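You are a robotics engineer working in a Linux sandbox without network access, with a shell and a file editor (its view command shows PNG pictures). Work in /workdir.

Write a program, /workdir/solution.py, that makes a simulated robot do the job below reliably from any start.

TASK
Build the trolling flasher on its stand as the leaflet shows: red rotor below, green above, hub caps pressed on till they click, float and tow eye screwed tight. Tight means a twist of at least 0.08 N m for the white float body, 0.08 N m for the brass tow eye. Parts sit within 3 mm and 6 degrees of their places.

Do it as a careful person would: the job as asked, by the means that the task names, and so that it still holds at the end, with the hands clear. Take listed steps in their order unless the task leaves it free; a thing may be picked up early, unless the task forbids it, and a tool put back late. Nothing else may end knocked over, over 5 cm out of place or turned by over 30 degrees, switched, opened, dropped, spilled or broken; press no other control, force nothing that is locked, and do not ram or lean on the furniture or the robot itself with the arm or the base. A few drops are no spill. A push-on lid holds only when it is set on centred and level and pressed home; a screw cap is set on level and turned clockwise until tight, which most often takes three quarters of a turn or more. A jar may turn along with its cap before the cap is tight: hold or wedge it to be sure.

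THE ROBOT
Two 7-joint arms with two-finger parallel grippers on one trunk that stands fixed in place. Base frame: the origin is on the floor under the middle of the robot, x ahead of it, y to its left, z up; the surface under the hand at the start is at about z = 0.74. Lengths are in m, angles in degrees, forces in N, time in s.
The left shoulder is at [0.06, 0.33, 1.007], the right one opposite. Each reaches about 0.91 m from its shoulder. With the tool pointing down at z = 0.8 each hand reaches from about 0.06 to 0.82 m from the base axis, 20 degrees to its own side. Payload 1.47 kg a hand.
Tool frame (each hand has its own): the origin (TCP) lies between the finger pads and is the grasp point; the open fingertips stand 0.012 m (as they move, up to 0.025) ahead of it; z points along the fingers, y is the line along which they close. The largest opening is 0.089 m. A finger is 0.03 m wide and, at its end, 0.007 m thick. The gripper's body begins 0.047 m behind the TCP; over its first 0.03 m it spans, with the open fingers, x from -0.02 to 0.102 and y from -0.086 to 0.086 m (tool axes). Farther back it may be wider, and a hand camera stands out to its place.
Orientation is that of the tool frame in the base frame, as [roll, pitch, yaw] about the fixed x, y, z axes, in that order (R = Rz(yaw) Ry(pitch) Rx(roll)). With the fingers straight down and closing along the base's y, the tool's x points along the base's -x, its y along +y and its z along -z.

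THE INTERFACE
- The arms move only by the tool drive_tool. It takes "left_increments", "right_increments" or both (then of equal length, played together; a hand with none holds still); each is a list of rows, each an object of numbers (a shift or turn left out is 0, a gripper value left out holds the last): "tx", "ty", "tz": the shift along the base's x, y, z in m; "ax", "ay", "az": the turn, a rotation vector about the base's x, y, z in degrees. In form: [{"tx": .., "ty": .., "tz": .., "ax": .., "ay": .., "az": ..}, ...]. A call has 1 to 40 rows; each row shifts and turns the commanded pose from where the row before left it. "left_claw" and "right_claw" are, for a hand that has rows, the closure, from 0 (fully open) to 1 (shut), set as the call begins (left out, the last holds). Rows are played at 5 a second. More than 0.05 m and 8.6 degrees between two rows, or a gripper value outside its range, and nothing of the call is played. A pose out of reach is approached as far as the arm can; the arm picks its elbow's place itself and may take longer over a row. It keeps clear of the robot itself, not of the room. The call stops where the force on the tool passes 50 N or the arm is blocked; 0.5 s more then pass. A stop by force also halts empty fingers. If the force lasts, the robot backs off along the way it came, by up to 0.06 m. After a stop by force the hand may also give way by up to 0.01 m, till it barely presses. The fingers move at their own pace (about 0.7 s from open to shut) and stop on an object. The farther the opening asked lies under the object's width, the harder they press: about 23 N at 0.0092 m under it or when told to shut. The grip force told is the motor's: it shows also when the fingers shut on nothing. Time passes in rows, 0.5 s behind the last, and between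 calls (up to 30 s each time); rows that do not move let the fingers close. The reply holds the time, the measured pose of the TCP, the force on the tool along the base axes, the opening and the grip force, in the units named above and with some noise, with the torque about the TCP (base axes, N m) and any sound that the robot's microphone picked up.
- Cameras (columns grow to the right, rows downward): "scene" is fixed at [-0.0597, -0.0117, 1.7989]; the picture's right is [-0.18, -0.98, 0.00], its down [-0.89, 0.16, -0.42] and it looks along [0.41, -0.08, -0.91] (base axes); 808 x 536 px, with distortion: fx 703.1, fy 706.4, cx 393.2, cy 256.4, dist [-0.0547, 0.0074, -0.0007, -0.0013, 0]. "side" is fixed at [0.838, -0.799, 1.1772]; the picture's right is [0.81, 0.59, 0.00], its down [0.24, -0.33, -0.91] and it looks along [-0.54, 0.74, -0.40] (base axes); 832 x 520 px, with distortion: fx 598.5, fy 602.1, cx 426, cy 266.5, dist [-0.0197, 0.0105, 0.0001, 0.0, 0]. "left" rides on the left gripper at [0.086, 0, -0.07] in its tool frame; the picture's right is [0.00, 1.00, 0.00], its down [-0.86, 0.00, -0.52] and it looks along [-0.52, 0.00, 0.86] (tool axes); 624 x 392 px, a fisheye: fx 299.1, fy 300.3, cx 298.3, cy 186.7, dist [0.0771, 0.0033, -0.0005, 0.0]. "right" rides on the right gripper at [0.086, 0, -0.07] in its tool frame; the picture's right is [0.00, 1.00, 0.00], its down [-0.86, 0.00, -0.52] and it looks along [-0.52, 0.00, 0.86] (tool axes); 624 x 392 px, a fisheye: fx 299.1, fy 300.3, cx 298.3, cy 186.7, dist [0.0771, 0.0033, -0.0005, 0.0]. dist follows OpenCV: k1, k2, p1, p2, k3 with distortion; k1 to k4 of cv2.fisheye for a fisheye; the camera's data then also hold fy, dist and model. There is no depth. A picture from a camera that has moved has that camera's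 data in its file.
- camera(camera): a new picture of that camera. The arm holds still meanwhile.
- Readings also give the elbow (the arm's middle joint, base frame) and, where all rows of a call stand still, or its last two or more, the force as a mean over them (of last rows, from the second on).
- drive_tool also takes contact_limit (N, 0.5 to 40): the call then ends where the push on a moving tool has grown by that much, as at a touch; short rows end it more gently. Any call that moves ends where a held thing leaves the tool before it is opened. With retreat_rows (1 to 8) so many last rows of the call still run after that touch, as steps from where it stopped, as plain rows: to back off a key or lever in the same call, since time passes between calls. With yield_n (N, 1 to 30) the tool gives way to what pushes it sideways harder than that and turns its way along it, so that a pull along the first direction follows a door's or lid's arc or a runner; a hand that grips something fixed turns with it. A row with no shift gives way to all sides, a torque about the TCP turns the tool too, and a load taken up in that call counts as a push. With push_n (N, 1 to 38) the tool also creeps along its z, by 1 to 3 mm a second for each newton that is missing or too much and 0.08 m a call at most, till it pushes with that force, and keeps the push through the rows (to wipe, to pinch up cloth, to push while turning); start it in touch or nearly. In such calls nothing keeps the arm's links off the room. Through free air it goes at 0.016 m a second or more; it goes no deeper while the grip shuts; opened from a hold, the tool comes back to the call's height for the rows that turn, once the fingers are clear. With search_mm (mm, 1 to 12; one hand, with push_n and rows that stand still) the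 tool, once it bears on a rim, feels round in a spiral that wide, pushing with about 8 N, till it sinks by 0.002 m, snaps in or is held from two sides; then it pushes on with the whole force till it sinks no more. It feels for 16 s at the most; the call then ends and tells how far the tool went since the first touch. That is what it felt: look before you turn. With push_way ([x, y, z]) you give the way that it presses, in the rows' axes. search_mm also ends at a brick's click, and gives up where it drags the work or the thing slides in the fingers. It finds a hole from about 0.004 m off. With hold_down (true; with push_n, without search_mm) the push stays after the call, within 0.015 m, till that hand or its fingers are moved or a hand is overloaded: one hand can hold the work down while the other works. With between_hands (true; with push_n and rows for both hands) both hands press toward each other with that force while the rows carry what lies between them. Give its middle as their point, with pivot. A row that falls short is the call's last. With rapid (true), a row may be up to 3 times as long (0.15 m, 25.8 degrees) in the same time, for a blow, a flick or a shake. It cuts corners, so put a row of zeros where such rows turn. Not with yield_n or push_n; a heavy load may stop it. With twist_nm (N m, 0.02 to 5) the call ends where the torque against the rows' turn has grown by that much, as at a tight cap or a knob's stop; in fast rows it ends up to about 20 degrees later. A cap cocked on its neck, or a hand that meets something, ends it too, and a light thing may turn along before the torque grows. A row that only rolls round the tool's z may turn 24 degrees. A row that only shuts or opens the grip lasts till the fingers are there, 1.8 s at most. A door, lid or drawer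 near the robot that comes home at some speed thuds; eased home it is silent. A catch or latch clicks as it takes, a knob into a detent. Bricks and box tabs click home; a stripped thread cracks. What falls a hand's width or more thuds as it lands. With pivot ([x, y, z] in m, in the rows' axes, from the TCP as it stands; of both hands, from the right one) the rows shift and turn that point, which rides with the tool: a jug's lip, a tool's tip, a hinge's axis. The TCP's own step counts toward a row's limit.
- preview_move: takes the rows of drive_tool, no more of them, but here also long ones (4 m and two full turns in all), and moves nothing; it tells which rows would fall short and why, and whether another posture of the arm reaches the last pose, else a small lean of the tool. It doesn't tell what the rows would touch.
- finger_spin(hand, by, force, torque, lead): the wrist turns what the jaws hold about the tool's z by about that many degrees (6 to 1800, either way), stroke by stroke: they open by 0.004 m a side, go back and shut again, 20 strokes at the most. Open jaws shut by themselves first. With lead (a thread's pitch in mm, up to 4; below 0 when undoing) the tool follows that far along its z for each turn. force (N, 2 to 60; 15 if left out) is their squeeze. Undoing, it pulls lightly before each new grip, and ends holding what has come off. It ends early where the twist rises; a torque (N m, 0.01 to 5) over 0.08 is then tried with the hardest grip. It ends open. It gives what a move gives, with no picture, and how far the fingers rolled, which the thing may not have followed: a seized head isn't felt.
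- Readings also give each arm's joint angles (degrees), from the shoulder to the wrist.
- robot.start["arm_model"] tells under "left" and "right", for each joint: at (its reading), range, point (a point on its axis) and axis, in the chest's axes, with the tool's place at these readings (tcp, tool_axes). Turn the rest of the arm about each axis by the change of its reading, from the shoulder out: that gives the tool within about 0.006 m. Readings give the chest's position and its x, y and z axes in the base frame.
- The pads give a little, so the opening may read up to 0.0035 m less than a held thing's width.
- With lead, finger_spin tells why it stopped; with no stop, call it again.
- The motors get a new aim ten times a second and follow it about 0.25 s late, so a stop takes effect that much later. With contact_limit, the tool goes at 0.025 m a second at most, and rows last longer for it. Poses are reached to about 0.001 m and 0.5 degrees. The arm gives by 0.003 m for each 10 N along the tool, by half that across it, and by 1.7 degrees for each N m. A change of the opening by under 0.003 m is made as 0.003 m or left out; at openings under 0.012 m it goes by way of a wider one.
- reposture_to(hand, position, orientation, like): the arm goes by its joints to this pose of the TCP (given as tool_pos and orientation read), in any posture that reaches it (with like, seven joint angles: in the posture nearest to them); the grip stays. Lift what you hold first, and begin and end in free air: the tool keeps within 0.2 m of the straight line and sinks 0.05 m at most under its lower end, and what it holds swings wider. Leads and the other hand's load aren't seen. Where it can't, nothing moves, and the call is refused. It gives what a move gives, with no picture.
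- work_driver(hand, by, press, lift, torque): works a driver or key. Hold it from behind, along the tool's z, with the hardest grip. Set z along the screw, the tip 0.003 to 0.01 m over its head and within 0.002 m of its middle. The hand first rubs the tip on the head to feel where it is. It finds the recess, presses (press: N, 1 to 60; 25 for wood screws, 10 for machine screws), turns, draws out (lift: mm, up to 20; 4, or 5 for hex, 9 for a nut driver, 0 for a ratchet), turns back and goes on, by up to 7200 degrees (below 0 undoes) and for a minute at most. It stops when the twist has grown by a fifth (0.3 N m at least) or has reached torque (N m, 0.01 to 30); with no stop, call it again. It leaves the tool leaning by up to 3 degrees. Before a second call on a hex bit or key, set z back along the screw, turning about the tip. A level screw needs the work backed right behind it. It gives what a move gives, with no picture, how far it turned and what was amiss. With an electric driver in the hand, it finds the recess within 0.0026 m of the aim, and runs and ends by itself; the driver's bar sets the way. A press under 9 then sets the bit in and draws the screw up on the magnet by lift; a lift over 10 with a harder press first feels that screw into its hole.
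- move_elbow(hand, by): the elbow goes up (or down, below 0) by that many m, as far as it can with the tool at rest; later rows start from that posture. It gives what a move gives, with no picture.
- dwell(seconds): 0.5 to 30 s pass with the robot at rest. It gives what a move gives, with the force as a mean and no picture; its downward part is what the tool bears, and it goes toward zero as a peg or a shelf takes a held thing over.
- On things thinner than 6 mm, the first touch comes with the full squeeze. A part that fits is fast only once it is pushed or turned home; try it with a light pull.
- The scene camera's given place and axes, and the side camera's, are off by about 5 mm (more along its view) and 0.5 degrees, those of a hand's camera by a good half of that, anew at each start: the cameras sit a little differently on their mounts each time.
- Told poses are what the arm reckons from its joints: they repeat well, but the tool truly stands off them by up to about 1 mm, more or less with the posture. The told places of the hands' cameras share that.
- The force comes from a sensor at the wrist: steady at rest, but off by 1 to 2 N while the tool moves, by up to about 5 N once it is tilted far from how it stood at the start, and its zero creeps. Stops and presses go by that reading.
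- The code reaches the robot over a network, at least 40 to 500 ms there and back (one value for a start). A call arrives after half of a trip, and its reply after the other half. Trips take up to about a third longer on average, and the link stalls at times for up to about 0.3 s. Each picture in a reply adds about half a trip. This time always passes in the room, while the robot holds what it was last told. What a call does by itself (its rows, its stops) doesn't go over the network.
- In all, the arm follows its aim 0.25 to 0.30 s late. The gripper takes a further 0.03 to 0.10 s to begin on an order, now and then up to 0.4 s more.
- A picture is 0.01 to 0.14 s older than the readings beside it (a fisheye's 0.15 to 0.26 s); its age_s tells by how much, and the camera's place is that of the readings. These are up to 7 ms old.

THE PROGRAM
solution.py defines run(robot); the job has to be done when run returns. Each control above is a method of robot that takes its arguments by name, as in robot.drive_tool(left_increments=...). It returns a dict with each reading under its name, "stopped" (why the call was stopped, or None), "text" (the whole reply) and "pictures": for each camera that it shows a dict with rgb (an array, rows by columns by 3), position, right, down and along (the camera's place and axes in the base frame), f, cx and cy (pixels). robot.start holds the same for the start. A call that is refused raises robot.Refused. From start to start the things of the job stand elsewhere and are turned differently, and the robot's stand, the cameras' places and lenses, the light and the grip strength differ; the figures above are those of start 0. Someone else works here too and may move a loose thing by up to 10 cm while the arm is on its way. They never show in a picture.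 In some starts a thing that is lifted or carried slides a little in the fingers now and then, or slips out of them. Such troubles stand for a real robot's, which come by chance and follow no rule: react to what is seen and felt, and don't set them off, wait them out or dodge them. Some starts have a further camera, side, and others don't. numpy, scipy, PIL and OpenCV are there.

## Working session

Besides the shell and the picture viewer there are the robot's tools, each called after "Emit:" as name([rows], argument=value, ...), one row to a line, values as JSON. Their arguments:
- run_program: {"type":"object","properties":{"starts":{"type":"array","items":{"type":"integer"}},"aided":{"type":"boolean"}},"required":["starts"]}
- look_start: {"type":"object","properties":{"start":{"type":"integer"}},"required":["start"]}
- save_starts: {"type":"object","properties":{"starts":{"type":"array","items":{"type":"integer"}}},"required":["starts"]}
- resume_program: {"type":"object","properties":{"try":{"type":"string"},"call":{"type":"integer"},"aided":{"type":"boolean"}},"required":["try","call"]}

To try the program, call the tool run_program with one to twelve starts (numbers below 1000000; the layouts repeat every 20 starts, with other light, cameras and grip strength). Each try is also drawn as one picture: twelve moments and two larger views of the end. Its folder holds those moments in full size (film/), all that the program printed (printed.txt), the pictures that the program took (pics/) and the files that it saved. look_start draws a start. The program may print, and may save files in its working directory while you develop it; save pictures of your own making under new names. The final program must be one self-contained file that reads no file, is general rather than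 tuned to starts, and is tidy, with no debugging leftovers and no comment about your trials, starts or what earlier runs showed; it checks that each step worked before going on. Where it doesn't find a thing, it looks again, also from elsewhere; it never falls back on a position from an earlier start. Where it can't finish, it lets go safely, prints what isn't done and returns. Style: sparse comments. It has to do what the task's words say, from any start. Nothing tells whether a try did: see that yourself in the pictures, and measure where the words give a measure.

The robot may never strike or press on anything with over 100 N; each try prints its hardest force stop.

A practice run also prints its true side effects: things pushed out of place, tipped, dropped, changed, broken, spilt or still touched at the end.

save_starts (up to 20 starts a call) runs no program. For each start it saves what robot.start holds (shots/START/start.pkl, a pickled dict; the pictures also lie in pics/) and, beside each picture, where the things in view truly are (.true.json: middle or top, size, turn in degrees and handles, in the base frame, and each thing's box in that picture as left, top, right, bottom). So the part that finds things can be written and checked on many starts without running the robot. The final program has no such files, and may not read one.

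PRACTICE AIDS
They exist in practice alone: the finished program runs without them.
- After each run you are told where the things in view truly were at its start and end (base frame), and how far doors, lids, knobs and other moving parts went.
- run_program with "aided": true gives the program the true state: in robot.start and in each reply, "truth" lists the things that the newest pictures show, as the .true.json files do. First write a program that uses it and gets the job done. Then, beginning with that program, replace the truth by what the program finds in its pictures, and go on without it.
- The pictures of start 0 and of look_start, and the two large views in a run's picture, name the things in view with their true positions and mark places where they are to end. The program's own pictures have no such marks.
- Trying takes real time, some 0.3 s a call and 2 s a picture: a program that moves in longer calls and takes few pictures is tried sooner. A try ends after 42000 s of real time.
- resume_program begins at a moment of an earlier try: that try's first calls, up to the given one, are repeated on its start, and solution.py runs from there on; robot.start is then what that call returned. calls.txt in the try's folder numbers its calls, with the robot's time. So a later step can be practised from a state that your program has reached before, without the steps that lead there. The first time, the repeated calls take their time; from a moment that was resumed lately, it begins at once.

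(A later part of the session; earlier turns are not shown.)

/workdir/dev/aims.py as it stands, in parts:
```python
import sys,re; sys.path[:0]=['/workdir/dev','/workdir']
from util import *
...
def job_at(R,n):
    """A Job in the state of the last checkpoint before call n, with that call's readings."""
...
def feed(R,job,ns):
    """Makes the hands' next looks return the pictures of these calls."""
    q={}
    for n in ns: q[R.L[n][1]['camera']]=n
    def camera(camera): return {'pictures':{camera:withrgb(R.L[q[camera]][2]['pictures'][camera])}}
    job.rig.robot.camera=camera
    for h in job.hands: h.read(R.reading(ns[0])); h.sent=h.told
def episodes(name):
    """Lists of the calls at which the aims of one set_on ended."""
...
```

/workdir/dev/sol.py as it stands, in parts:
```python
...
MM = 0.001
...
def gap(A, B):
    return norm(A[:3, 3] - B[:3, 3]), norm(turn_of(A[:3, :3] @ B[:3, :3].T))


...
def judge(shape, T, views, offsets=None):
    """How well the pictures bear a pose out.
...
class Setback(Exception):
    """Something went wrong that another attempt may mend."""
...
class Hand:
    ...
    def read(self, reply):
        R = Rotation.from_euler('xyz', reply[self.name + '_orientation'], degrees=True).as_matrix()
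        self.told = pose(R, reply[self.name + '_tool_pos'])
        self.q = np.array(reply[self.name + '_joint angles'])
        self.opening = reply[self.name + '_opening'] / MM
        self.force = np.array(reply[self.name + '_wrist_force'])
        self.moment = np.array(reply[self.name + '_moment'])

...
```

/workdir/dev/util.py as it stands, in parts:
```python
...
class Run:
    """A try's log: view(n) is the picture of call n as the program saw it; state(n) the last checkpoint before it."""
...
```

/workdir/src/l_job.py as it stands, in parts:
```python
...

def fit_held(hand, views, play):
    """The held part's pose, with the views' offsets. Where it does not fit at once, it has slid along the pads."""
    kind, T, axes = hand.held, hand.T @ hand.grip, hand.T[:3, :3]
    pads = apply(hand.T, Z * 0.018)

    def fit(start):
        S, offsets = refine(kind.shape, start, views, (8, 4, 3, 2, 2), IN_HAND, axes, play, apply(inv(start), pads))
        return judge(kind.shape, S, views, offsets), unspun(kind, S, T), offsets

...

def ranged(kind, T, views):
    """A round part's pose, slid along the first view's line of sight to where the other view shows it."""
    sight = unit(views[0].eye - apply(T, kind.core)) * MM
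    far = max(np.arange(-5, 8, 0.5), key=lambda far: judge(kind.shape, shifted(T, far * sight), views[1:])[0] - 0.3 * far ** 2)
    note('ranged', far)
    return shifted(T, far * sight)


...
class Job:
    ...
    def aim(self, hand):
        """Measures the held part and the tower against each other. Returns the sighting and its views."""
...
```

```bash
cd /workdir; export OMP_NUM_THREADS=1; cat > tmp/cmp.py <<'EOF'
import sys; sys.path[:0]=['/workdir/dev','/workdir']
from aims import *
src=open('/workdir/tmp/src_f1/l_job.py').read()
old=src[src.index('def fit_held'):src.index('def ranged')].replace('def fit_held','def old_fit')
exec(old,vars(sol))
new=sol.fit_held
sol.note=lambda *a:None
sol.show=lambda *a,**k:None
count=[0,0]
def both(hand,views,play):
    try: A=sol.old_fit(hand,views,play)
    except Setback: A=None
    try: B=new(hand,views,play)
    except Setback: B=None
    count[0]+=1
    if A is None or B is None: print(name,n,hand.held.name,'old',A is not None,'new',B is not None,flush=True)
    else:
        g=gap(A[0],B[0])
        if g[0]>0.2*MM or g[1]>0.5:
            count[1]+=1; print(name,n,hand.held.name,'differs',round(g[0]/MM,2),round(g[1],2),np.round(judge(hand.held.shape,A[0],views,A[1])[:3],2),np.round(judge(hand.held.shape,B[0],views,B[1])[:3],2),flush=True)
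    raise Setback('done')
sol.fit_held=both
for name in sys.argv[1:]:
    R=Run(name)
    for ep in episodes(name):
        n=ep[0]
        job=job_at(R,n); hand=next(h for h in job.hands if h.held)
        feed(R,job,[n-1,n])
        try: job.aim(hand)
        except Setback as e:
            if str(e)!='done': print(name,n,e)
print(count)
EOF
L=$(for d in runs/01[4-9]_* runs/02[0-9]_*; do [ -f $d/notes.txt ] && basename $d; done); echo $L | wc -w
A=$(echo $L | tr ' ' '\n' | awk 'NR%2'); B=$(echo $L | tr ' ' '\n' | awk 'NR%2==0')
cd dev; (timeout 560 python ../tmp/cmp.py $(echo $A | tr ' ' '\n' | tac) > ../tmp/cmpA.txt 2>&1 &  timeout 560 python ../tmp/cmp.py $(echo $B | tr ' ' '\n' | tac) > ../tmp/cmpB.txt 2>&1; wait); cat ../tmp/cmpA.txt ../tmp/cmpB.txt
```

```text
52
[383, 0]
[390, 0]
```

```bash
cd /workdir; export OMP_NUM_THREADS=1; (timeout 500 python dev/mock.py 10 > tmp/m10.txt 2>&1 & SLIDE=0.15 SEED=3 timeout 500 python dev/mock.py 6 > tmp/m6.txt 2>&1; wait); tail -4 tmp/m10.txt | cut -c1-250; echo; tail -4 tmp/m6.txt | cut -c1-250; python dev/strip.py; diff tmp/final.py tmp/final_f1.py
```

```text
[461 t664 c65] SETBACK Blocked the left hand has no free way
[474 t685 c69] SETBACK Blocked the left hand has no free way
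[487 t707 c72] SETBACK Blocked the left hand has no free way
[504 t732 c76] SETBACK Setback the green cap had to be moved into the open

[285 t413 c44] SETBACK Lost the fingers missed the red vane
[300 t437 c46] SETBACK Lost the fingers missed the red vane
[313 t457 c48] SETBACK Lost the fingers missed the red vane
[335 t489 c51] SETBACK Setback the red vane had to be moved into the open
undefined []
2701 lines; longest 130 over 130: 0
2017d2016
<         depth = np.clip(finger_tip(hand.width) - apply(hand.grip, kind.shape.vertices)[:, 2].min() / MM, 13, 37)
2019c2018
<                          for x, z, a in box(range(-8, 9, 4), np.arange(-4, depth, 4), (-12, 0, 12))])
---
>                          for x, z, a in box(range(-8, 9, 4), range(-4, 13, 4), (-12, 0, 12))])
2024c2023
<     if not borne_out(best[0], 0.45 if kind.sort == 'eye' else 0.55, 0.3):
---
>     if not borne_out(best[0], 0.45, 0.3):
2503c2502
<         hand.drive([], rest=5 * screwed)
---
>         hand.drive(line(hand.order, over(hand, seat, entry + 0.004), 0.01), rest=5 * screwed)
2505d2503
<         hand.drive(line(hand.order, over(hand, seat, entry + 0.004), 0.01))
2527c2525
<         if hand.force[2] > free - 1.3:
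---
>         if hand.force[2] > free - 0.8:
```

```bash
cd /workdir; cat tmp/m10.txt | cut -c1-220 | tail -30; echo ----; cat tmp/m6.txt | cut -c1-220 | tail -30; sed -n 1,200p dev/mock.py
```

```text
start 10 The cap has clicked on.
Screwed tight with 0.28 N m.
  SHORT 457 left
  SHORT 458 left
  SHORT 470 left
  SHORT 471 left
  SHORT 483 left
  SHORT 484 left
The cap has clicked on.
Screwed tight with 0.36 N m.
The flasher is built.
  sim 942 calls 623 pics 138 twists [0.27, 0.35] cpu 93
[461 t664 c65] SETBACK Blocked the left hand has no free way
[474 t685 c69] SETBACK Blocked the left hand has no free way
[487 t707 c72] SETBACK Blocked the left hand has no free way
[504 t732 c76] SETBACK Setback the green cap had to be moved into the open
----
    [('red vane', 0, np.float64(-2.8))] room [np.float64(78.8), np.float64(110.9), np.float64(104.7)] o 3.4230557159056914 [ 0.341 -0.029  0.847]
  HIT 212 right rows -2.8 things/hands/arms [-2.8  5.  15. ]
    [('red vane', 0, np.float64(-3.2))] room [np.float64(79.7), np.float64(114.6), np.float64(124.3)] o 4.594764781569266 [ 0.342 -0.033  0.848]
  HIT 226 right rows -3.2 things/hands/arms [-3.2  5.  15. ]
    [('red vane', 0, np.float64(-2.2))] room [np.float64(80.5), np.float64(115.3), np.float64(167.7)] o 4.5945989863057815 [ 0.342 -0.031  0.848]
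  HIT 240 right rows -2.2 things/hands/arms [-2.2  5.  15. ]
    [('red vane', 0, np.float64(-2.5))] room [np.float64(79.1), np.float64(111.1), np.float64(152.4)] o 3.4229759903669748 [ 0.341 -0.029  0.847]
  HIT 254 right rows -2.5 things/hands/arms [-2.5  5.  15. ]
    [('red vane', 0, np.float64(-3.0))] room [np.float64(78.6), np.float64(110.6), np.float64(104.3)] o 3.933182813796108 [ 0.342 -0.029  0.847]
  HIT 268 right rows -3.0 things/hands/arms [-3.  5. 15.]
    [('red vane', 0, np.float64(-2.2))] room [np.float64(80.6), np.float64(115.5), np.float64(125.0)] o 4.231480818249107 [ 0.342 -0.033  0.848]
  HIT 282 left rows -2.2 things/hands/arms [-2.2  5.  15. ]
    [('red vane', 0, np.float64(-3.0))] room [np.float64(79.8), np.float64(114.7), np.float64(124.2)] o 4.59436898214668 [ 0.342 -0.033  0.848]
  HIT 297 right rows -3.0 things/hands/arms [-3.  5. 15.]
    [('red vane', 0, np.float64(-3.1))] room [np.float64(78.6), np.float64(110.6), np.float64(104.4)] o 3.4230513283973973 [ 0.341 -0.03   0.847]
  HIT 310 left rows -3.1 things/hands/arms [-3.1  5.  15. ]
  slide 330 red vane
Not done: red vane, red vane, red cap, float, bead, green hub, green vane, green vane, green vane, green vane, green cap, bead, eye (the red vane had to be moved into the open)
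  sim 492 calls 336 pics 78 twists [] cpu 50
[110 t160 c20] SETBACK Setback the red vane has slid in the fingers
[117 t169 c20] SETBACK Setback the red vane cannot be handed over as it is held
[215 t295 c36] SETBACK Lost the fingers missed the red vane
[229 t319 c37] SETBACK Lost the fingers missed the red vane
[243 t343 c39] SETBACK Lost the fingers missed the red vane
[257 t367 c41] SETBACK Lost the fingers missed the red vane
[271 t392 c42] SETBACK Lost the fingers missed the red vane
[285 t413 c44] SETBACK Lost the fingers missed the red vane
[300 t437 c46] SETBACK Lost the fingers missed the red vane
[313 t457 c48] SETBACK Lost the fingers missed the red vane
[335 t489 c51] SETBACK Setback the red vane had to be moved into the open
import sys; sys.path.insert(0,'/workdir/dev')
from util import *
import sol, copy, os
RGB={RED:(150,35,30),GREEN:(35,110,55),PINK:(190,70,105),GOLD:(160,125,35),ORANGE:(200,110,50),PALE:(185,178,168),GREY:(48,46,44),WOOD:(170,135,92),MAT:(80,94,79)}
def thread(a): return 0.02+0.09*np.clip((a-1400)/3,0,1)+0.15*max(0,a-1422)
class Refused(Exception): pass
class Mock:
    Refused=Refused
    def __init__(s,n,seed=0):
        s.start=pickle.load(open(f'/workdir/shots/{n}/start.pkl','rb')); s.room,s.things=load_state(f'/workdir/tmp/world{n}.pkl')
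        keep=[]
        for k in KINDS.values(): keep+=sorted([t for t in s.things if t.kind is k],key=lambda t:-t.merit)[:sum(a==k.name for a,_ in STEPS)]
        s.things=keep
        s.chain={h:x.chain for h,x in Rig(s).hands.items()}; s.rng=np.random.default_rng(seed)
        s.q={h:np.array(s.start[h+'_joint angles']) for h in HANDS}; s.T={h:toolpose(s.start,h) for h in HANDS}
        s.o={h:88.9 for h in HANDS}; s.held={h:None for h in HANDS}; s.t=0; s.n=0; s.pics=0; s.rays={}; s.turns={}; s.F={h:np.zeros(3) for h in HANDS}; s.M={h:np.zeros(3) for h in HANDS}; s.aim=float(os.environ.get('AIM',0)); s.err={}; s.on={}; s.slip=float(os.environ.get('SLIP',0)); s.slide=float(os.environ.get('SLIDE',0)); s.mover=float(os.environ.get('MOVE',0))
    def reply(s,stopped=None,**k):
        s.n+=1; sol._state['n']=s.n; sol._state['time']=s.t
        r={'stopped':stopped,'text':'','time':s.t}
        for h in HANDS:
            r.update({h+'_tool_pos':s.T[h][:3,3].copy(),h+'_orientation':Rotation.from_matrix(s.T[h][:3,:3]).as_euler('xyz',degrees=True),h+'_joint angles':s.q[h].copy(),
                      h+'_opening':s.o[h]*MM,h+'_wrist_force':s.F[h]+s.rng.normal(size=3)*0.2,h+'_moment':s.M[h]+s.rng.normal(size=3)*0.012,h+'_grasp_force':0})
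        return {**r,**k}
    def put(s,h,T):
        old,s.T[h]=s.T[h],T; s.F[h]=np.zeros(3); s.M[h]=np.zeros(3)
        if not s.held[h]: return
        t,G=s.held[h]
        if id(t) not in s.turns: t.T=T@G; return
        a=-turn_of(T@inv(old))[2]; tq=thread(s.turns[id(t)]+a)
        if s.o[h]<7 and t.kind.sort=='float' and tq>0.035: a,tq=0,0.035
        s.turns[id(t)]+=a; t.T=turned(t.T,turn(Z*-a),t.T[:3,3]); t.T[2,3]=TABLE+dict(STEPS)[t.kind.name]*MM+3.6*MM*max(0,1-s.turns[id(t)]/1400)
        d=(T@G)[:3,3]-t.T[:3,3]; s.F[h]=Z*np.clip(-d[2]*3000,-1.6,20); s.M[h]=Z*tq*(s.turns[id(t)]>1400 or a>0)
        if norm(d)>0.008: print('  DRAG',s.n,h,d.round(3))
        if tq>0.5: print('  STRIP',s.n,tq)
    def audit(s,h,what):
        held=[x[0] for x in s.held.values() if x]; o=OTHER[h]
        sp=Space(s.room,bodies_of(t for t in s.things if t not in held))
        st=Stance(s.chain[h],s.T[h],s.q[h],s.o[h]); so=Stance(s.chain[o],s.T[o],s.q[o],s.o[o])
        c=min(sp.of_bodies(st.bodies,0.005),apart(st.bodies,so.bodies,0.005),Space(s.room,[],[so]).of_arms(st,0.005)+0.01)
        if c<-0.8*MM and sp.of_bodies(st.bodies,0.005)<0: print('   ',[(t.kind.name,k,round(apart([b],[(t.shape,t.T)],0.005)/MM,1)) for t in s.things for k,b in enumerate(st.bodies) if t not in held and apart([b],[(t.shape,t.T)],0.005)<0],'room',[round(s.room.distance(apply(T,b.cloud)).min()/MM,1) for b,T in st.bodies],'o',s.o[h],s.T[h][:3,3].round(4))
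        if c<-0.8*MM: print('  HIT',s.n,h,what,round(c/MM,1),'things/hands/arms',np.round([sp.of_bodies(st.bodies,0.005)/MM,apart(st.bodies,so.bodies,0.005)/MM,Space(s.room,[],[so]).of_arms(st,0.005)/MM+10],1))
    def meets(s,h,q): return (cdist(s.chain[h].balls(q),s.chain[h].other_foot).min(1)-BALL_RADII).min()<float(os.environ.get('FOOT',0.11))
    def floor(s,h):
        t=s.held[h][0]
        if t.kind.sort=='bead' and t.T[2,2]<-0.9: t.T=twins(t.kind,t.T)[-1]; s.held[h]=(t,inv(s.T[h])@t.T)
        low=apply(t.T,t.shape.vertices)[:,2].min()
        if norm((t.T[:3,3]-s.room.stand[:3,3])[:2])<0.025 and t.T[2,2]>0.98:
            hs=[z for n,z in STEPS if n==t.kind.name and not (t.kind.sort=='bead' and any(x is not t and x.kind is t.kind and abs(x.T[2,3]+0.006*x.T[2,2]-0.006-TABLE-z*MM)<0.003 and norm((x.T-s.room.stand)[:2,3])<0.01 for x in s.things))]
            off=(t.T-s.room.stand)[:2,3]; off=(off if t.kind.sort!='vane' else min(((t.T-S@pose(None,[HOLE_RADIUS,0,0]))[:2,3] for x in s.things if x.kind.sort=='hub' for S in twins(x.kind,x.T)),key=norm))+s.err.setdefault(id(t),s.rng.normal(size=2)*s.aim*MM); z=t.T[2,3]-TABLE
            top={'keel':32,'vane':min(hs)+10}.get(t.kind.sort,103 if min(hs)<100 else 207.7)*MM
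            if z<top-0.0015: s.err[id(t)]=s.err[id(t)]*0; s.on[id(t)]=True
            elif z>top+0.003: s.on[id(t)]=False
            if norm(off)>1.4*MM and not s.on.get(id(t)): return z-top
            return z-(min(hs)+3.6*(t.kind.sort in('float','eye')))*MM
        return s.room.support(apply(t.T,t.shape.vertices)).min()
    def drive_tool(s,**k):
        h=next(h for h in HANDS if h+'_increments' in k); rows=k[h+'_increments']; assert 1<=len(rows)<=40; stopped=None; m0=s.M[h][2]; late=0
        if h+'_claw' in k:
            o=88.9*(1-k[h+'_claw']); s.t+=0.6
            if s.held[h] and o>s.o[h]+1:
                if not s.held[OTHER[h]] and id(s.held[h][0]) not in s.turns:
                    t=s.held[h][0]; f=s.floor(h); t.T=shifted(t.T,-Z*f)
                s.held[h]=None; s.put(h,s.T[h])
            if o<s.o[h] and not s.held[h]:
                for t in s.things:
                    p=apply(inv(s.T[h])@t.T,t.shape.cloud)/MM; tip=finger_tip(o); p=p[(abs(p[:,0])<14.7)&(p[:,2]<tip-1.2)&(p[:,2]>tip-40)&(abs(p[:,1])<s.o[h]/2)]
                    if len(p)>2 and np.ptp(p[:,1])>o:
                        o=np.ptp(p[:,1])+0.1
                        if not s.held[OTHER[h]] and id(t) not in s.turns: t.T=shifted(t.T,-s.T[h][:3,1]*(p[:,1].max()+p[:,1].min())/2*MM)
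                        s.held[h]=(t,inv(s.T[h])@t.T); break
            if not(s.held[h] and o<s.o[h]-20 and False): s.o[h]=o
        for r in rows:
            d=np.array([r.get(a,0) for a in('tx','ty','tz','ax','ay','az')],float); assert norm(d[:3])<=0.05 and (norm(d[3:])<=8.6*(1+2*bool(k.get('rapid'))) or norm(d[3:])<=24 and abs(unit(d[3:])@s.T[h][:3,2])>0.999),d
            T=pose(turn(d[3:])@s.T[h][:3,:3],s.T[h][:3,3]+d[:3]); q,c=s.chain[h].descend(s.q[h][None],T[None]); s.t+=0.2
            if gap(s.chain[h].forward(q)[0][0],T)[0]>0.006: print('  REACH',s.n,h); break
            if s.meets(h,q[0]): print('  SHORT',s.n,h); break
            s.q[h]=q[0]; s.put(h,T); s.audit(h,'rows')
            if s.held[h] and 'contact_limit' in k and d[2]<0 and s.floor(h)<0:
                t=s.held[h][0]; s.put(h,shifted(T,-Z*s.floor(h))); stopped="touch row's line"
                if t.kind.sort in SCREWED and norm((t.T-s.room.stand)[:2,3])<0.004 and t.T[2,3]-TABLE<dict(STEPS)[t.kind.name]*MM+0.004: s.turns[id(t)]=0
                break
            if 'twist_nm' in k and s.M[h][2]-m0>k['twist_nm']:
                late+=1
                if late>2: stopped="twist row's line"; break
            if norm(d[:3])>0.005 and s.trouble(h): stopped='the held thing left the tool'; break
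        s.t+=0.6; return s.reply(stopped,**({'heard':'snap'} if stopped and k.get('contact_limit',0)>25 else {}))
    def scatter(s,t,xy):
        ups=[*t.kind.ups,*({'vane':[unit([-0.2,0.28,0.94]),unit([-0.1,0.95,0.28])],'float':[unit([0.99,0,-0.14])]}.get(t.kind.sort,[]))]; up=ups[s.rng.integers(len(ups))]
        sp=Space(s.room,bodies_of(x for x in s.things if x is not t))
        for r in np.arange(0,0.3,0.002):
            p=np.r_[xy+s.rng.normal(size=2)*r,TABLE]
            for z in (0,0.012):
                R=turn(Z*s.rng.uniform(0,360))@swing(up,Z); T=pose(R,p+Z*(z-((t.shape.vertices-t.shape.middle)@up).min())-R@t.shape.middle); P=apply(T,t.shape.cloud)
                if sp.of_points(P).min()>-0.2*MM and s.room.allows(P).all() and s.room.support(apply(T,t.shape.middle)[None]*[1,1,0]+[0,0,TABLE+z+0.001])[0]<0.002 and p[0]>0.25:
                    t.T=T; t.lie='free'; print('  scatter',s.n,t.kind.name,t.core.round(3),round(angle(T[:3,2],Z))); return
    def trouble(s,h):
        if s.rng.random()<s.mover:
            free=[t for t in s.things if norm((t.T-s.room.stand)[:2,3])>0.03 and all(not x or x[0] is not t for x in s.held.values())]
            if free:
                t=min(free,key=lambda t:norm(t.core-s.T[h][:3,3])); s.scatter(t,t.core[:2]+s.rng.normal(size=2)*0.04)
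        if not s.held[h] or s.held[OTHER[h]]: return False
        t,G=s.held[h]
        if s.floor(h)<0.015 or norm((t.T-s.room.stand)[:2,3])<0.006: return False
        if s.rng.random()<s.slide:
            G=shifted(turned(G,turn(Y*s.rng.normal()*10),Z*0.018),np.array([s.rng.normal()*2,0,abs(s.rng.normal())*2])*MM); s.held[h]=(t,G); s.put(h,s.T[h]); print('  slide',s.n,t.kind.name)
        if s.rng.random()<s.slip:
            s.held[h]=None; s.o[h]=0; s.scatter(t,t.core[:2]); return True
    def reposture_to(s,hand,position,orientation,like):
        a,b=s.q[hand],np.array(like)
        if s.meets(hand,b) or abs(a-b).max()>70 and s.rng.random()<float(os.environ.get('REFUSE',0)): raise s.Refused('no')
        s.t+=1.1+abs(a-b).max()/55
        for f in np.linspace(0,1,12)[1:-1]:
            s.q[hand]=a+f*(b-a); s.put(hand,s.chain[hand].forward(s.q[hand][None])[0][0]); s.audit(hand,'swing')
        s.q[hand]=b; s.put(hand,pose(Rotation.from_euler('xyz',orientation,degrees=True).as_matrix(),np.array(position)+s.rng.normal(size=3)*0.0003)); return s.reply('the held thing left the tool' if s.trouble(hand) else None)
    def finger_spin(s,hand,**k):
        if s.held[hand]:
            s.put(hand,shifted(s.T[hand],-Z*(s.floor(hand)+0.004))); s.held[hand]=None; s.o[hand]+=8
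        s.t+=10; return s.reply('tight')
    def dwell(s,seconds): s.t+=seconds; return s.reply()
    def camera(s,camera):
        p=dict(s.start['pictures'][camera]); s.pics+=1; s.t+=0.25
        if camera in HANDS:
            C=s.T[camera]@MOUNT; p.update(position=C[:3,3],right=C[:3,0],down=C[:3,1],along=C[:3,2])
        v=View(p); W,H=v.size
        if camera not in s.rays: s.rays[camera]=(v.rays(np.dstack(np.meshgrid(np.arange(W),np.arange(H))))@v.T[:3,:3]).astype(np.float32)
        rays=s.rays[camera]@v.T[:3,:3].T.astype(np.float32); depth=np.where(rays[...,2]<-0.01,(TABLE-v.eye[2])/np.minimum(rays[...,2],-0.01),9); im=np.zeros((H,W,3),np.float32)+RGB[MAT]
        P=v.eye+rays*depth[...,None]; im[(s.room.heights[Ground.cells(P)]>TABLE)|(depth>2)]=(170,160,150)
        for shape,T in s.room.fixtures+bodies_of(s.things)+[b for h in HANDS for b in gripper(s.T[h],s.o[h])[:2 if h==camera else 3]]:
            eye=apply(inv(T),v.eye); ends=np.r_[shape.starts,len(shape.planes)]
            for k,(V,c) in enumerate(shape.solids):
                V=apply(T,V)
                if ((V-v.eye)@v.T[:3,2]).min()<0.02: continue
                uv=v.project(np.vstack([V,(V+np.roll(V,1,0))/2,(V+np.roll(V,2,0))/2])); lo=np.maximum(uv.min(0)-6,0).astype(int); hi=np.minimum(uv.max(0)+7,v.size).astype(int)
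                if (hi<=lo).any(): continue
                box_=np.s_[lo[1]:hi[1],lo[0]:hi[0]]; r=rays[box_]@T[:3,:3].astype(np.float32); pl=shape.planes[ends[k]:ends[k+1]].astype(np.float32)
                sl=r@pl[:,:3].T; t=-(pl[:,:3]@eye.astype(np.float32)+pl[:,3])/np.where(sl==0,1e-9,sl); e=np.where(sl<0,t,0); i=e.argmax(-1); e=e.max(-1); hit=(e<np.where(sl<0,9,t).min(-1))&(e<depth[box_])&(e>0)
                n=pl[i[hit],:3]; col=np.array(RGB[c])*(0.75+0.3*(n@T[:3,:3].T)@unit([0.4,0.25,0.9]))[:,None]
                pt=eye+r[hit]*e[hit][:,None]
                for loop,side in shape.rims:
                    L=loop*MM; ins=(abs((pt-L[0])@side)<1e-4)&(np.cross(np.roll(L,1,0)-L,pt[:,None]-L)@side*np.sign(np.cross(L[-1]-L[0],L.mean(0)-L[0])@side)>0).all(1); col[ins]*=0.4
                im[box_][hit]=col; depth[box_][hit]=e[hit]
        p['rgb']=(cv2.GaussianBlur(im,(0,0),0.6)+s.rng.normal(size=im.shape)*1.5).clip(0,255).astype(np.uint8); s.n+=1
        return {'pictures':{camera:p},'stopped':None}
if __name__=='__main__':
    import os,shutil
    for n in map(int,sys.argv[1:]):
        d=f'/workdir/tmp/mock{n}'; shutil.rmtree(d,ignore_errors=True); os.makedirs(d); os.chdir(d); sol._state['file']='notes.txt'
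        if not os.environ.get('SHOW'): sol.show=lambda *a,**k:None
        m=Mock(n,int(os.environ.get('SEED',0))); job=Job(m); t0=time.process_time()
        if not os.environ.get('SURVEY'):
            def survey():
                job.room=job.tower.room=job.room or copy.deepcopy(m.room,{id(x):x for x in(TRAY,KEEL_TRAY)}); job.surveys+=1; job.surveyed=True
                job.loose=[Thing(t.kind,t.T.copy(),t.lie,t.merit) for t in m.things if norm((t.T-m.room.stand)[:2,3])>0.025]
            job.survey=survey
            for h in job.hands: T=perch(0.42,0.38*h.side,0.97); h.reposture(T,h.chain.posture(T),1)
        print('start',n,end=' ')
        job.build(); print('  sim',round(m.t),'calls',m.n,'pics',m.pics,'twists',[round(float(thread(a)),2) for a in m.turns.values()],'cpu',round(time.process_time()-t0))
        sys.stdout.flush(); os.system('grep -h SETBACK notes.txt | head -12')
```

```bash
cd /workdir; export OMP_NUM_THREADS=1; head -12 tmp/m6.txt | cut -c1-220; sed -n '/^\[10[0-9] /,/^\[23[0-9] /p' tmp/mock6/notes.txt | cut -c1-230 | tail -90
```

```text
start 6   slide 105 red vane
  slide 130 red vane
  slide 130 red vane
  slide 181 red vane
    [('red vane', 0, np.float64(-2.8))] room [np.float64(78.8), np.float64(110.9), np.float64(104.7)] o 3.4230557159056914 [ 0.341 -0.029  0.847]
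  HIT 212 right rows -2.8 things/hands/arms [-2.8  5.  15. ]
    [('red vane', 0, np.float64(-3.2))] room [np.float64(79.7), np.float64(114.6), np.float64(124.3)] o 4.594764781569266 [ 0.342 -0.033  0.848]
  HIT 226 right rows -3.2 things/hands/arms [-3.2  5.  15. ]
    [('red vane', 0, np.float64(-2.2))] room [np.float64(80.5), np.float64(115.3), np.float64(167.7)] o 4.5945989863057815 [ 0.342 -0.031  0.848]
  HIT 240 right rows -2.2 things/hands/arms [-2.2  5.  15. ]
    [('red vane', 0, np.float64(-2.5))] room [np.float64(79.1), np.float64(111.1), np.float64(152.4)] o 3.4229759903669748 [ 0.341 -0.029  0.847]
  HIT 254 right rows -2.5 things/hands/arms [-2.5  5.  15. ]
[102 t146 c19] at grasp [ 0.39 -0.17 0.16] [-0.2 -0.18 -0.06] gape 4.5
[103 t147 c19] shut 12.11 of 12 [ 0.19 0.24 -0.16] 0
[105 t150 c19] ======== step 3 red vane ['right']
[110 t160 c20] sight [ 0.25 -0.12 -0.04] [0.08 0.3 0.07] apart [ 0.12 -1.12 -0.27] 1.0 0.9
[110 t160 c20] slid? ((308.92), (0.76), (0.30)) ((807.69), (0.99), (0.82)) (0.00, 11.34)
[110 t160 c20] grip right [-3.06 0.16 0.01] [-0.04 11.34 0.13] judge 0.99 0.83 opening 12.11
[110 t160 c20] SETBACK Setback the red vane has slid in the fingers
[110 t160 c20] ======== step 3 red vane ['right']
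[115 t167 c20] stopped right touch row's line [-0.19 0.05 0.2 ] [0.01 0.02 0. ]
[115 t167 c20] put down [ 0.37 -0.45 0.75] up [0. 0. 1.] drop 1.0 [ 0. -0.1 -0.83]
[117 t169 c20] SETBACK Setback the red vane cannot be handed over as it is held
[117 t169 c20] ======== step 3 red vane []
[122 t176 c24] examined red vane free 1139.47 moved [-0. 0.18 -0.3 ] tilt 0.0 0.25 0.99 0.8
[122 t176 c24] plan 1.89 right width 12 q 1.27 lean 20.0 set model
[124 t179 c24] last look [ 0.04 -0.15 0.2 ] 0.08 1.0 0.89
[127 t183 c24] at grasp [-0.41 0.25 0.47] [ 0.05 -0.09 0.11] gape 4.5
[128 t185 c24] shut 12.11 of 12 [ 0.02 0.08 -0.39] 0
[129 t186 c24] ======== step 3 red vane ['right']
[131 t190 c25] sight [ 0.24 -0.1 -0.05] [ 0.06 0.29 -0.13] apart [ 0.13 -1.18 -0.28] 1.0 0.9
[131 t190 c25] grip right [ 2.75 -0.01 3.04] [-0.04 -5.7 0.11] judge 0.99 0.77 opening 12.11
[134 t191 c25] before descent [ 0.22 -0.22 14.34] entry 10.0 lean 14.57 0.2
[135 t194 c25] stopped right touch row's line [ 0.24 -0.29 -0.24] [ 0. -0. -0.]
[135 t194 c25] down [ 0.23 -0.22 0.22] [ 0.24 -0.29 -0.24]
[137 t196 c25] on tower red vane [ 0.19 -0.32 0.04] [-0.08 -0.19 0.03] 1.0 0.85
[137 t196 c25] ======== step 4 red vane []
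[143 t203 c28] examined red vane seated 1069.16 moved [ 0.02 -0.1 -0.04] tilt 0.68 0.71 0.99 0.82
[143 t203 c28] plan 2.09 left width 12 q 1.1 lean 19.33 set model
[145 t205 c28] last look [0.05 0.07 0.11] 0.1 1.0 0.88
[148 t209 c28] at grasp [-0.16 0.15 0.28] [ 0.23 -0.11 0.38] gape 4.5
[149 t210 c28] shut 12.1 of 12 [0.14 0.1 0.05] 0
[150 t211 c28] ======== step 4 red vane ['left']
[155 t220 c29] sight [ 0.14 0.04 -0.03] [-0.03 0.42 -0.09] apart [-0.15 0.21 -0.09] 0.99 0.85
[155 t220 c29] grip left [ 0.22 -0.03 -0.36] [-0.03 0.28 0.02] judge 0.99 0.68 opening 12.1
[158 t222 c29] before descent [-0.11 0.14 13.62] entry 10.0 lean 20.69 -0.0
[159 t224 c29] stopped left touch row's line [ 0.28 -0.36 -0.03] [-0.01 -0. -0.02]
[159 t224 c29] down [-0.12 0.15 0.29] [ 0.28 -0.36 -0.03]
[161 t227 c29] on tower red vane [-0.21 0.11 0.22] [-0.59 0.11 -0.05] 1.0 0.71
[161 t227 c29] ======== step 5 red vane []
[168 t234 c32] examined red vane seated 1262.36 moved [ 0.07 -0.05 -0.02] tilt 0.49 0.39 0.99 0.87
[168 t234 c32] plan 2.77 left width 12 q 1.1 lean 19.7 set model
[170 t236 c32] last look [0.01 0.03 0.05] 0.01 1.0 0.87
[173 t240 c32] at grasp [-0.86 -0.63 0.43] [-0.06 -0.12 0.07] gape 4.5
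[174 t242 c32] shut 12.1 of 12 [-0.08 -0.18 -0.23] 0
[175 t243 c32] ======== step 5 red vane ['left']
[175 t243 c32] making way for left
[179 t250 c33] sight [-0.08 0.16 -0.2 ] [-0.04 0.38 0.02] apart [-0.2 -0.1 0.09] 0.98 0.83
[179 t250 c33] grip left [ 0.86 -0. -0.53] [ 0.27 0.02 -0.08] judge 0.98 0.81 opening 12.1
[182 t252 c33] before descent [-0.21 0.3 13.69] entry 10.0 lean 20.09 0.18
[183 t253 c33] stopped left touch row's line [-0.09 -0.16 -0.19] [ 0. 0.01 -0.01]
[183 t253 c33] down [-0.21 0.29 10.19] [-0.09 -0.16 -0.19]
[185 t255 c33] stopped left touch row's line [ 0.11 0.15 -0.21] [ 0.02 0.03 -0.01]
[185 t255 c33] down [-0.96 -0.21 10.19] [ 0.11 0.15 -0.21]
[187 t257 c33] stopped left touch row's line [-0.08 0.05 0.14] [-0.01 0. 0.01]
[187 t257 c33] down [ 1.04 0.08 10.19] [-0.08 0.05 0.14]
[189 t260 c33] stopped left touch row's line [-0.37 0.04 -0.56] [ 0.02 0.01 -0. ]
[189 t260 c33] down [-1.18 1.49 10.2 ] [-0.37 0.04 -0.56]
[191 t262 c33] stopped left touch row's line [-0.07 -0.14 -0.41] [ 0.02 -0.01 0.01]
[191 t262 c33] down [-0.34 -1.53 10.18] [-0.07 -0.14 -0.41]
[193 t264 c33] stopped left touch row's line [-0.07 -0.14 0.07] [-0.01 -0. 0.02]
[193 t264 c33] down [ 1.24 1.64 10.2 ] [-0.07 -0.14 0.07]
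[195 t267 c33] stopped left touch row's line [ 0.13 0.21 -0.01] [ 0.01 -0.01 -0.01]
[195 t267 c33] down [-2.42 0.22 0.19] [ 0.13 0.21 -0.01]
[197 t270 c34] on tower red vane [-0.19 0.25 0.31] [-2.93 -7.72 -0.37] 0.97 0.61
[205 t280 c35] sight [ 0.02 -0.11 -0.13] [-0.2 0.4 0.02] apart [-0.11 -0.48 -0.33] 1.0 0.77
[205 t280 c35] on tower red vane [0.05 0.19 0.02] [-0.4 -9.43 -0.02] 0.99 0.78
[205 t280 c35] plan 2.9 right width 12 q 1.61 lean 29.54 set model
[205 t280 c35] making way for right
[209 t287 c35] last look [-0.03 0.15 0.12] 0.1 0.97 0.83
[212 t291 c35] at grasp [-0.13 0.16 0.39] [0.11 0.13 0.05] gape 4.5
[213 t293 c36] shut 3.42 of 12 [-0.15 0.03 -0.19] 0
[215 t295 c36] SETBACK Lost the fingers missed the red vane
[215 t295 c36] ======== step 5 red vane []
[215 t295 c36] making way for left
[220 t304 c36] sight [ 0.01 -0.12 -0.16] [-0.19 0.42 0.02] apart [ 0. -0.36 -0.2 ] 0.99 0.76
[220 t304 c36] on tower red vane [0.04 0.13 0.04] [-0.31 -9.56 0.09] 0.99 0.78
[220 t304 c37] plan 3.07 right width 12 q 1.68 lean 20.37 set model
[220 t304 c37] making way for right
[223 t311 c37] last look [ 0.2 -0.39 0.53] 0.14 0.99 0.77
[226 t315 c37] at grasp [ 0.22 -0.02 0.31] [-0.15 0.01 -0.05] gape 4.5
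[227 t316 c37] shut 4.59 of 12 [-0.18 0.38 -0.09] 0
[229 t319 c37] SETBACK Lost the fingers missed the red vane
[229 t319 c37] ======== step 5 red vane []
[229 t319 c37] making way for left
[234 t328 c38] sight [ 0.03 -0.12 -0.18] [-0.14 0.45 0.02] apart [ 0.02 -0.38 -0.2 ] 0.99 0.77
```

```bash
cd /workdir; cp tmp/final.py tmp/final_f2.py; cp tmp/final.py solution.py; rm -rf tmp/src_f2; cp -r src tmp/src_f2; python -c "import ast;ast.parse(open('solution.py').read())"; grep -nE "note\(|show\(|checkpoint|open\(|pickle|truth" solution.py | head
```

```text
(no output)
```

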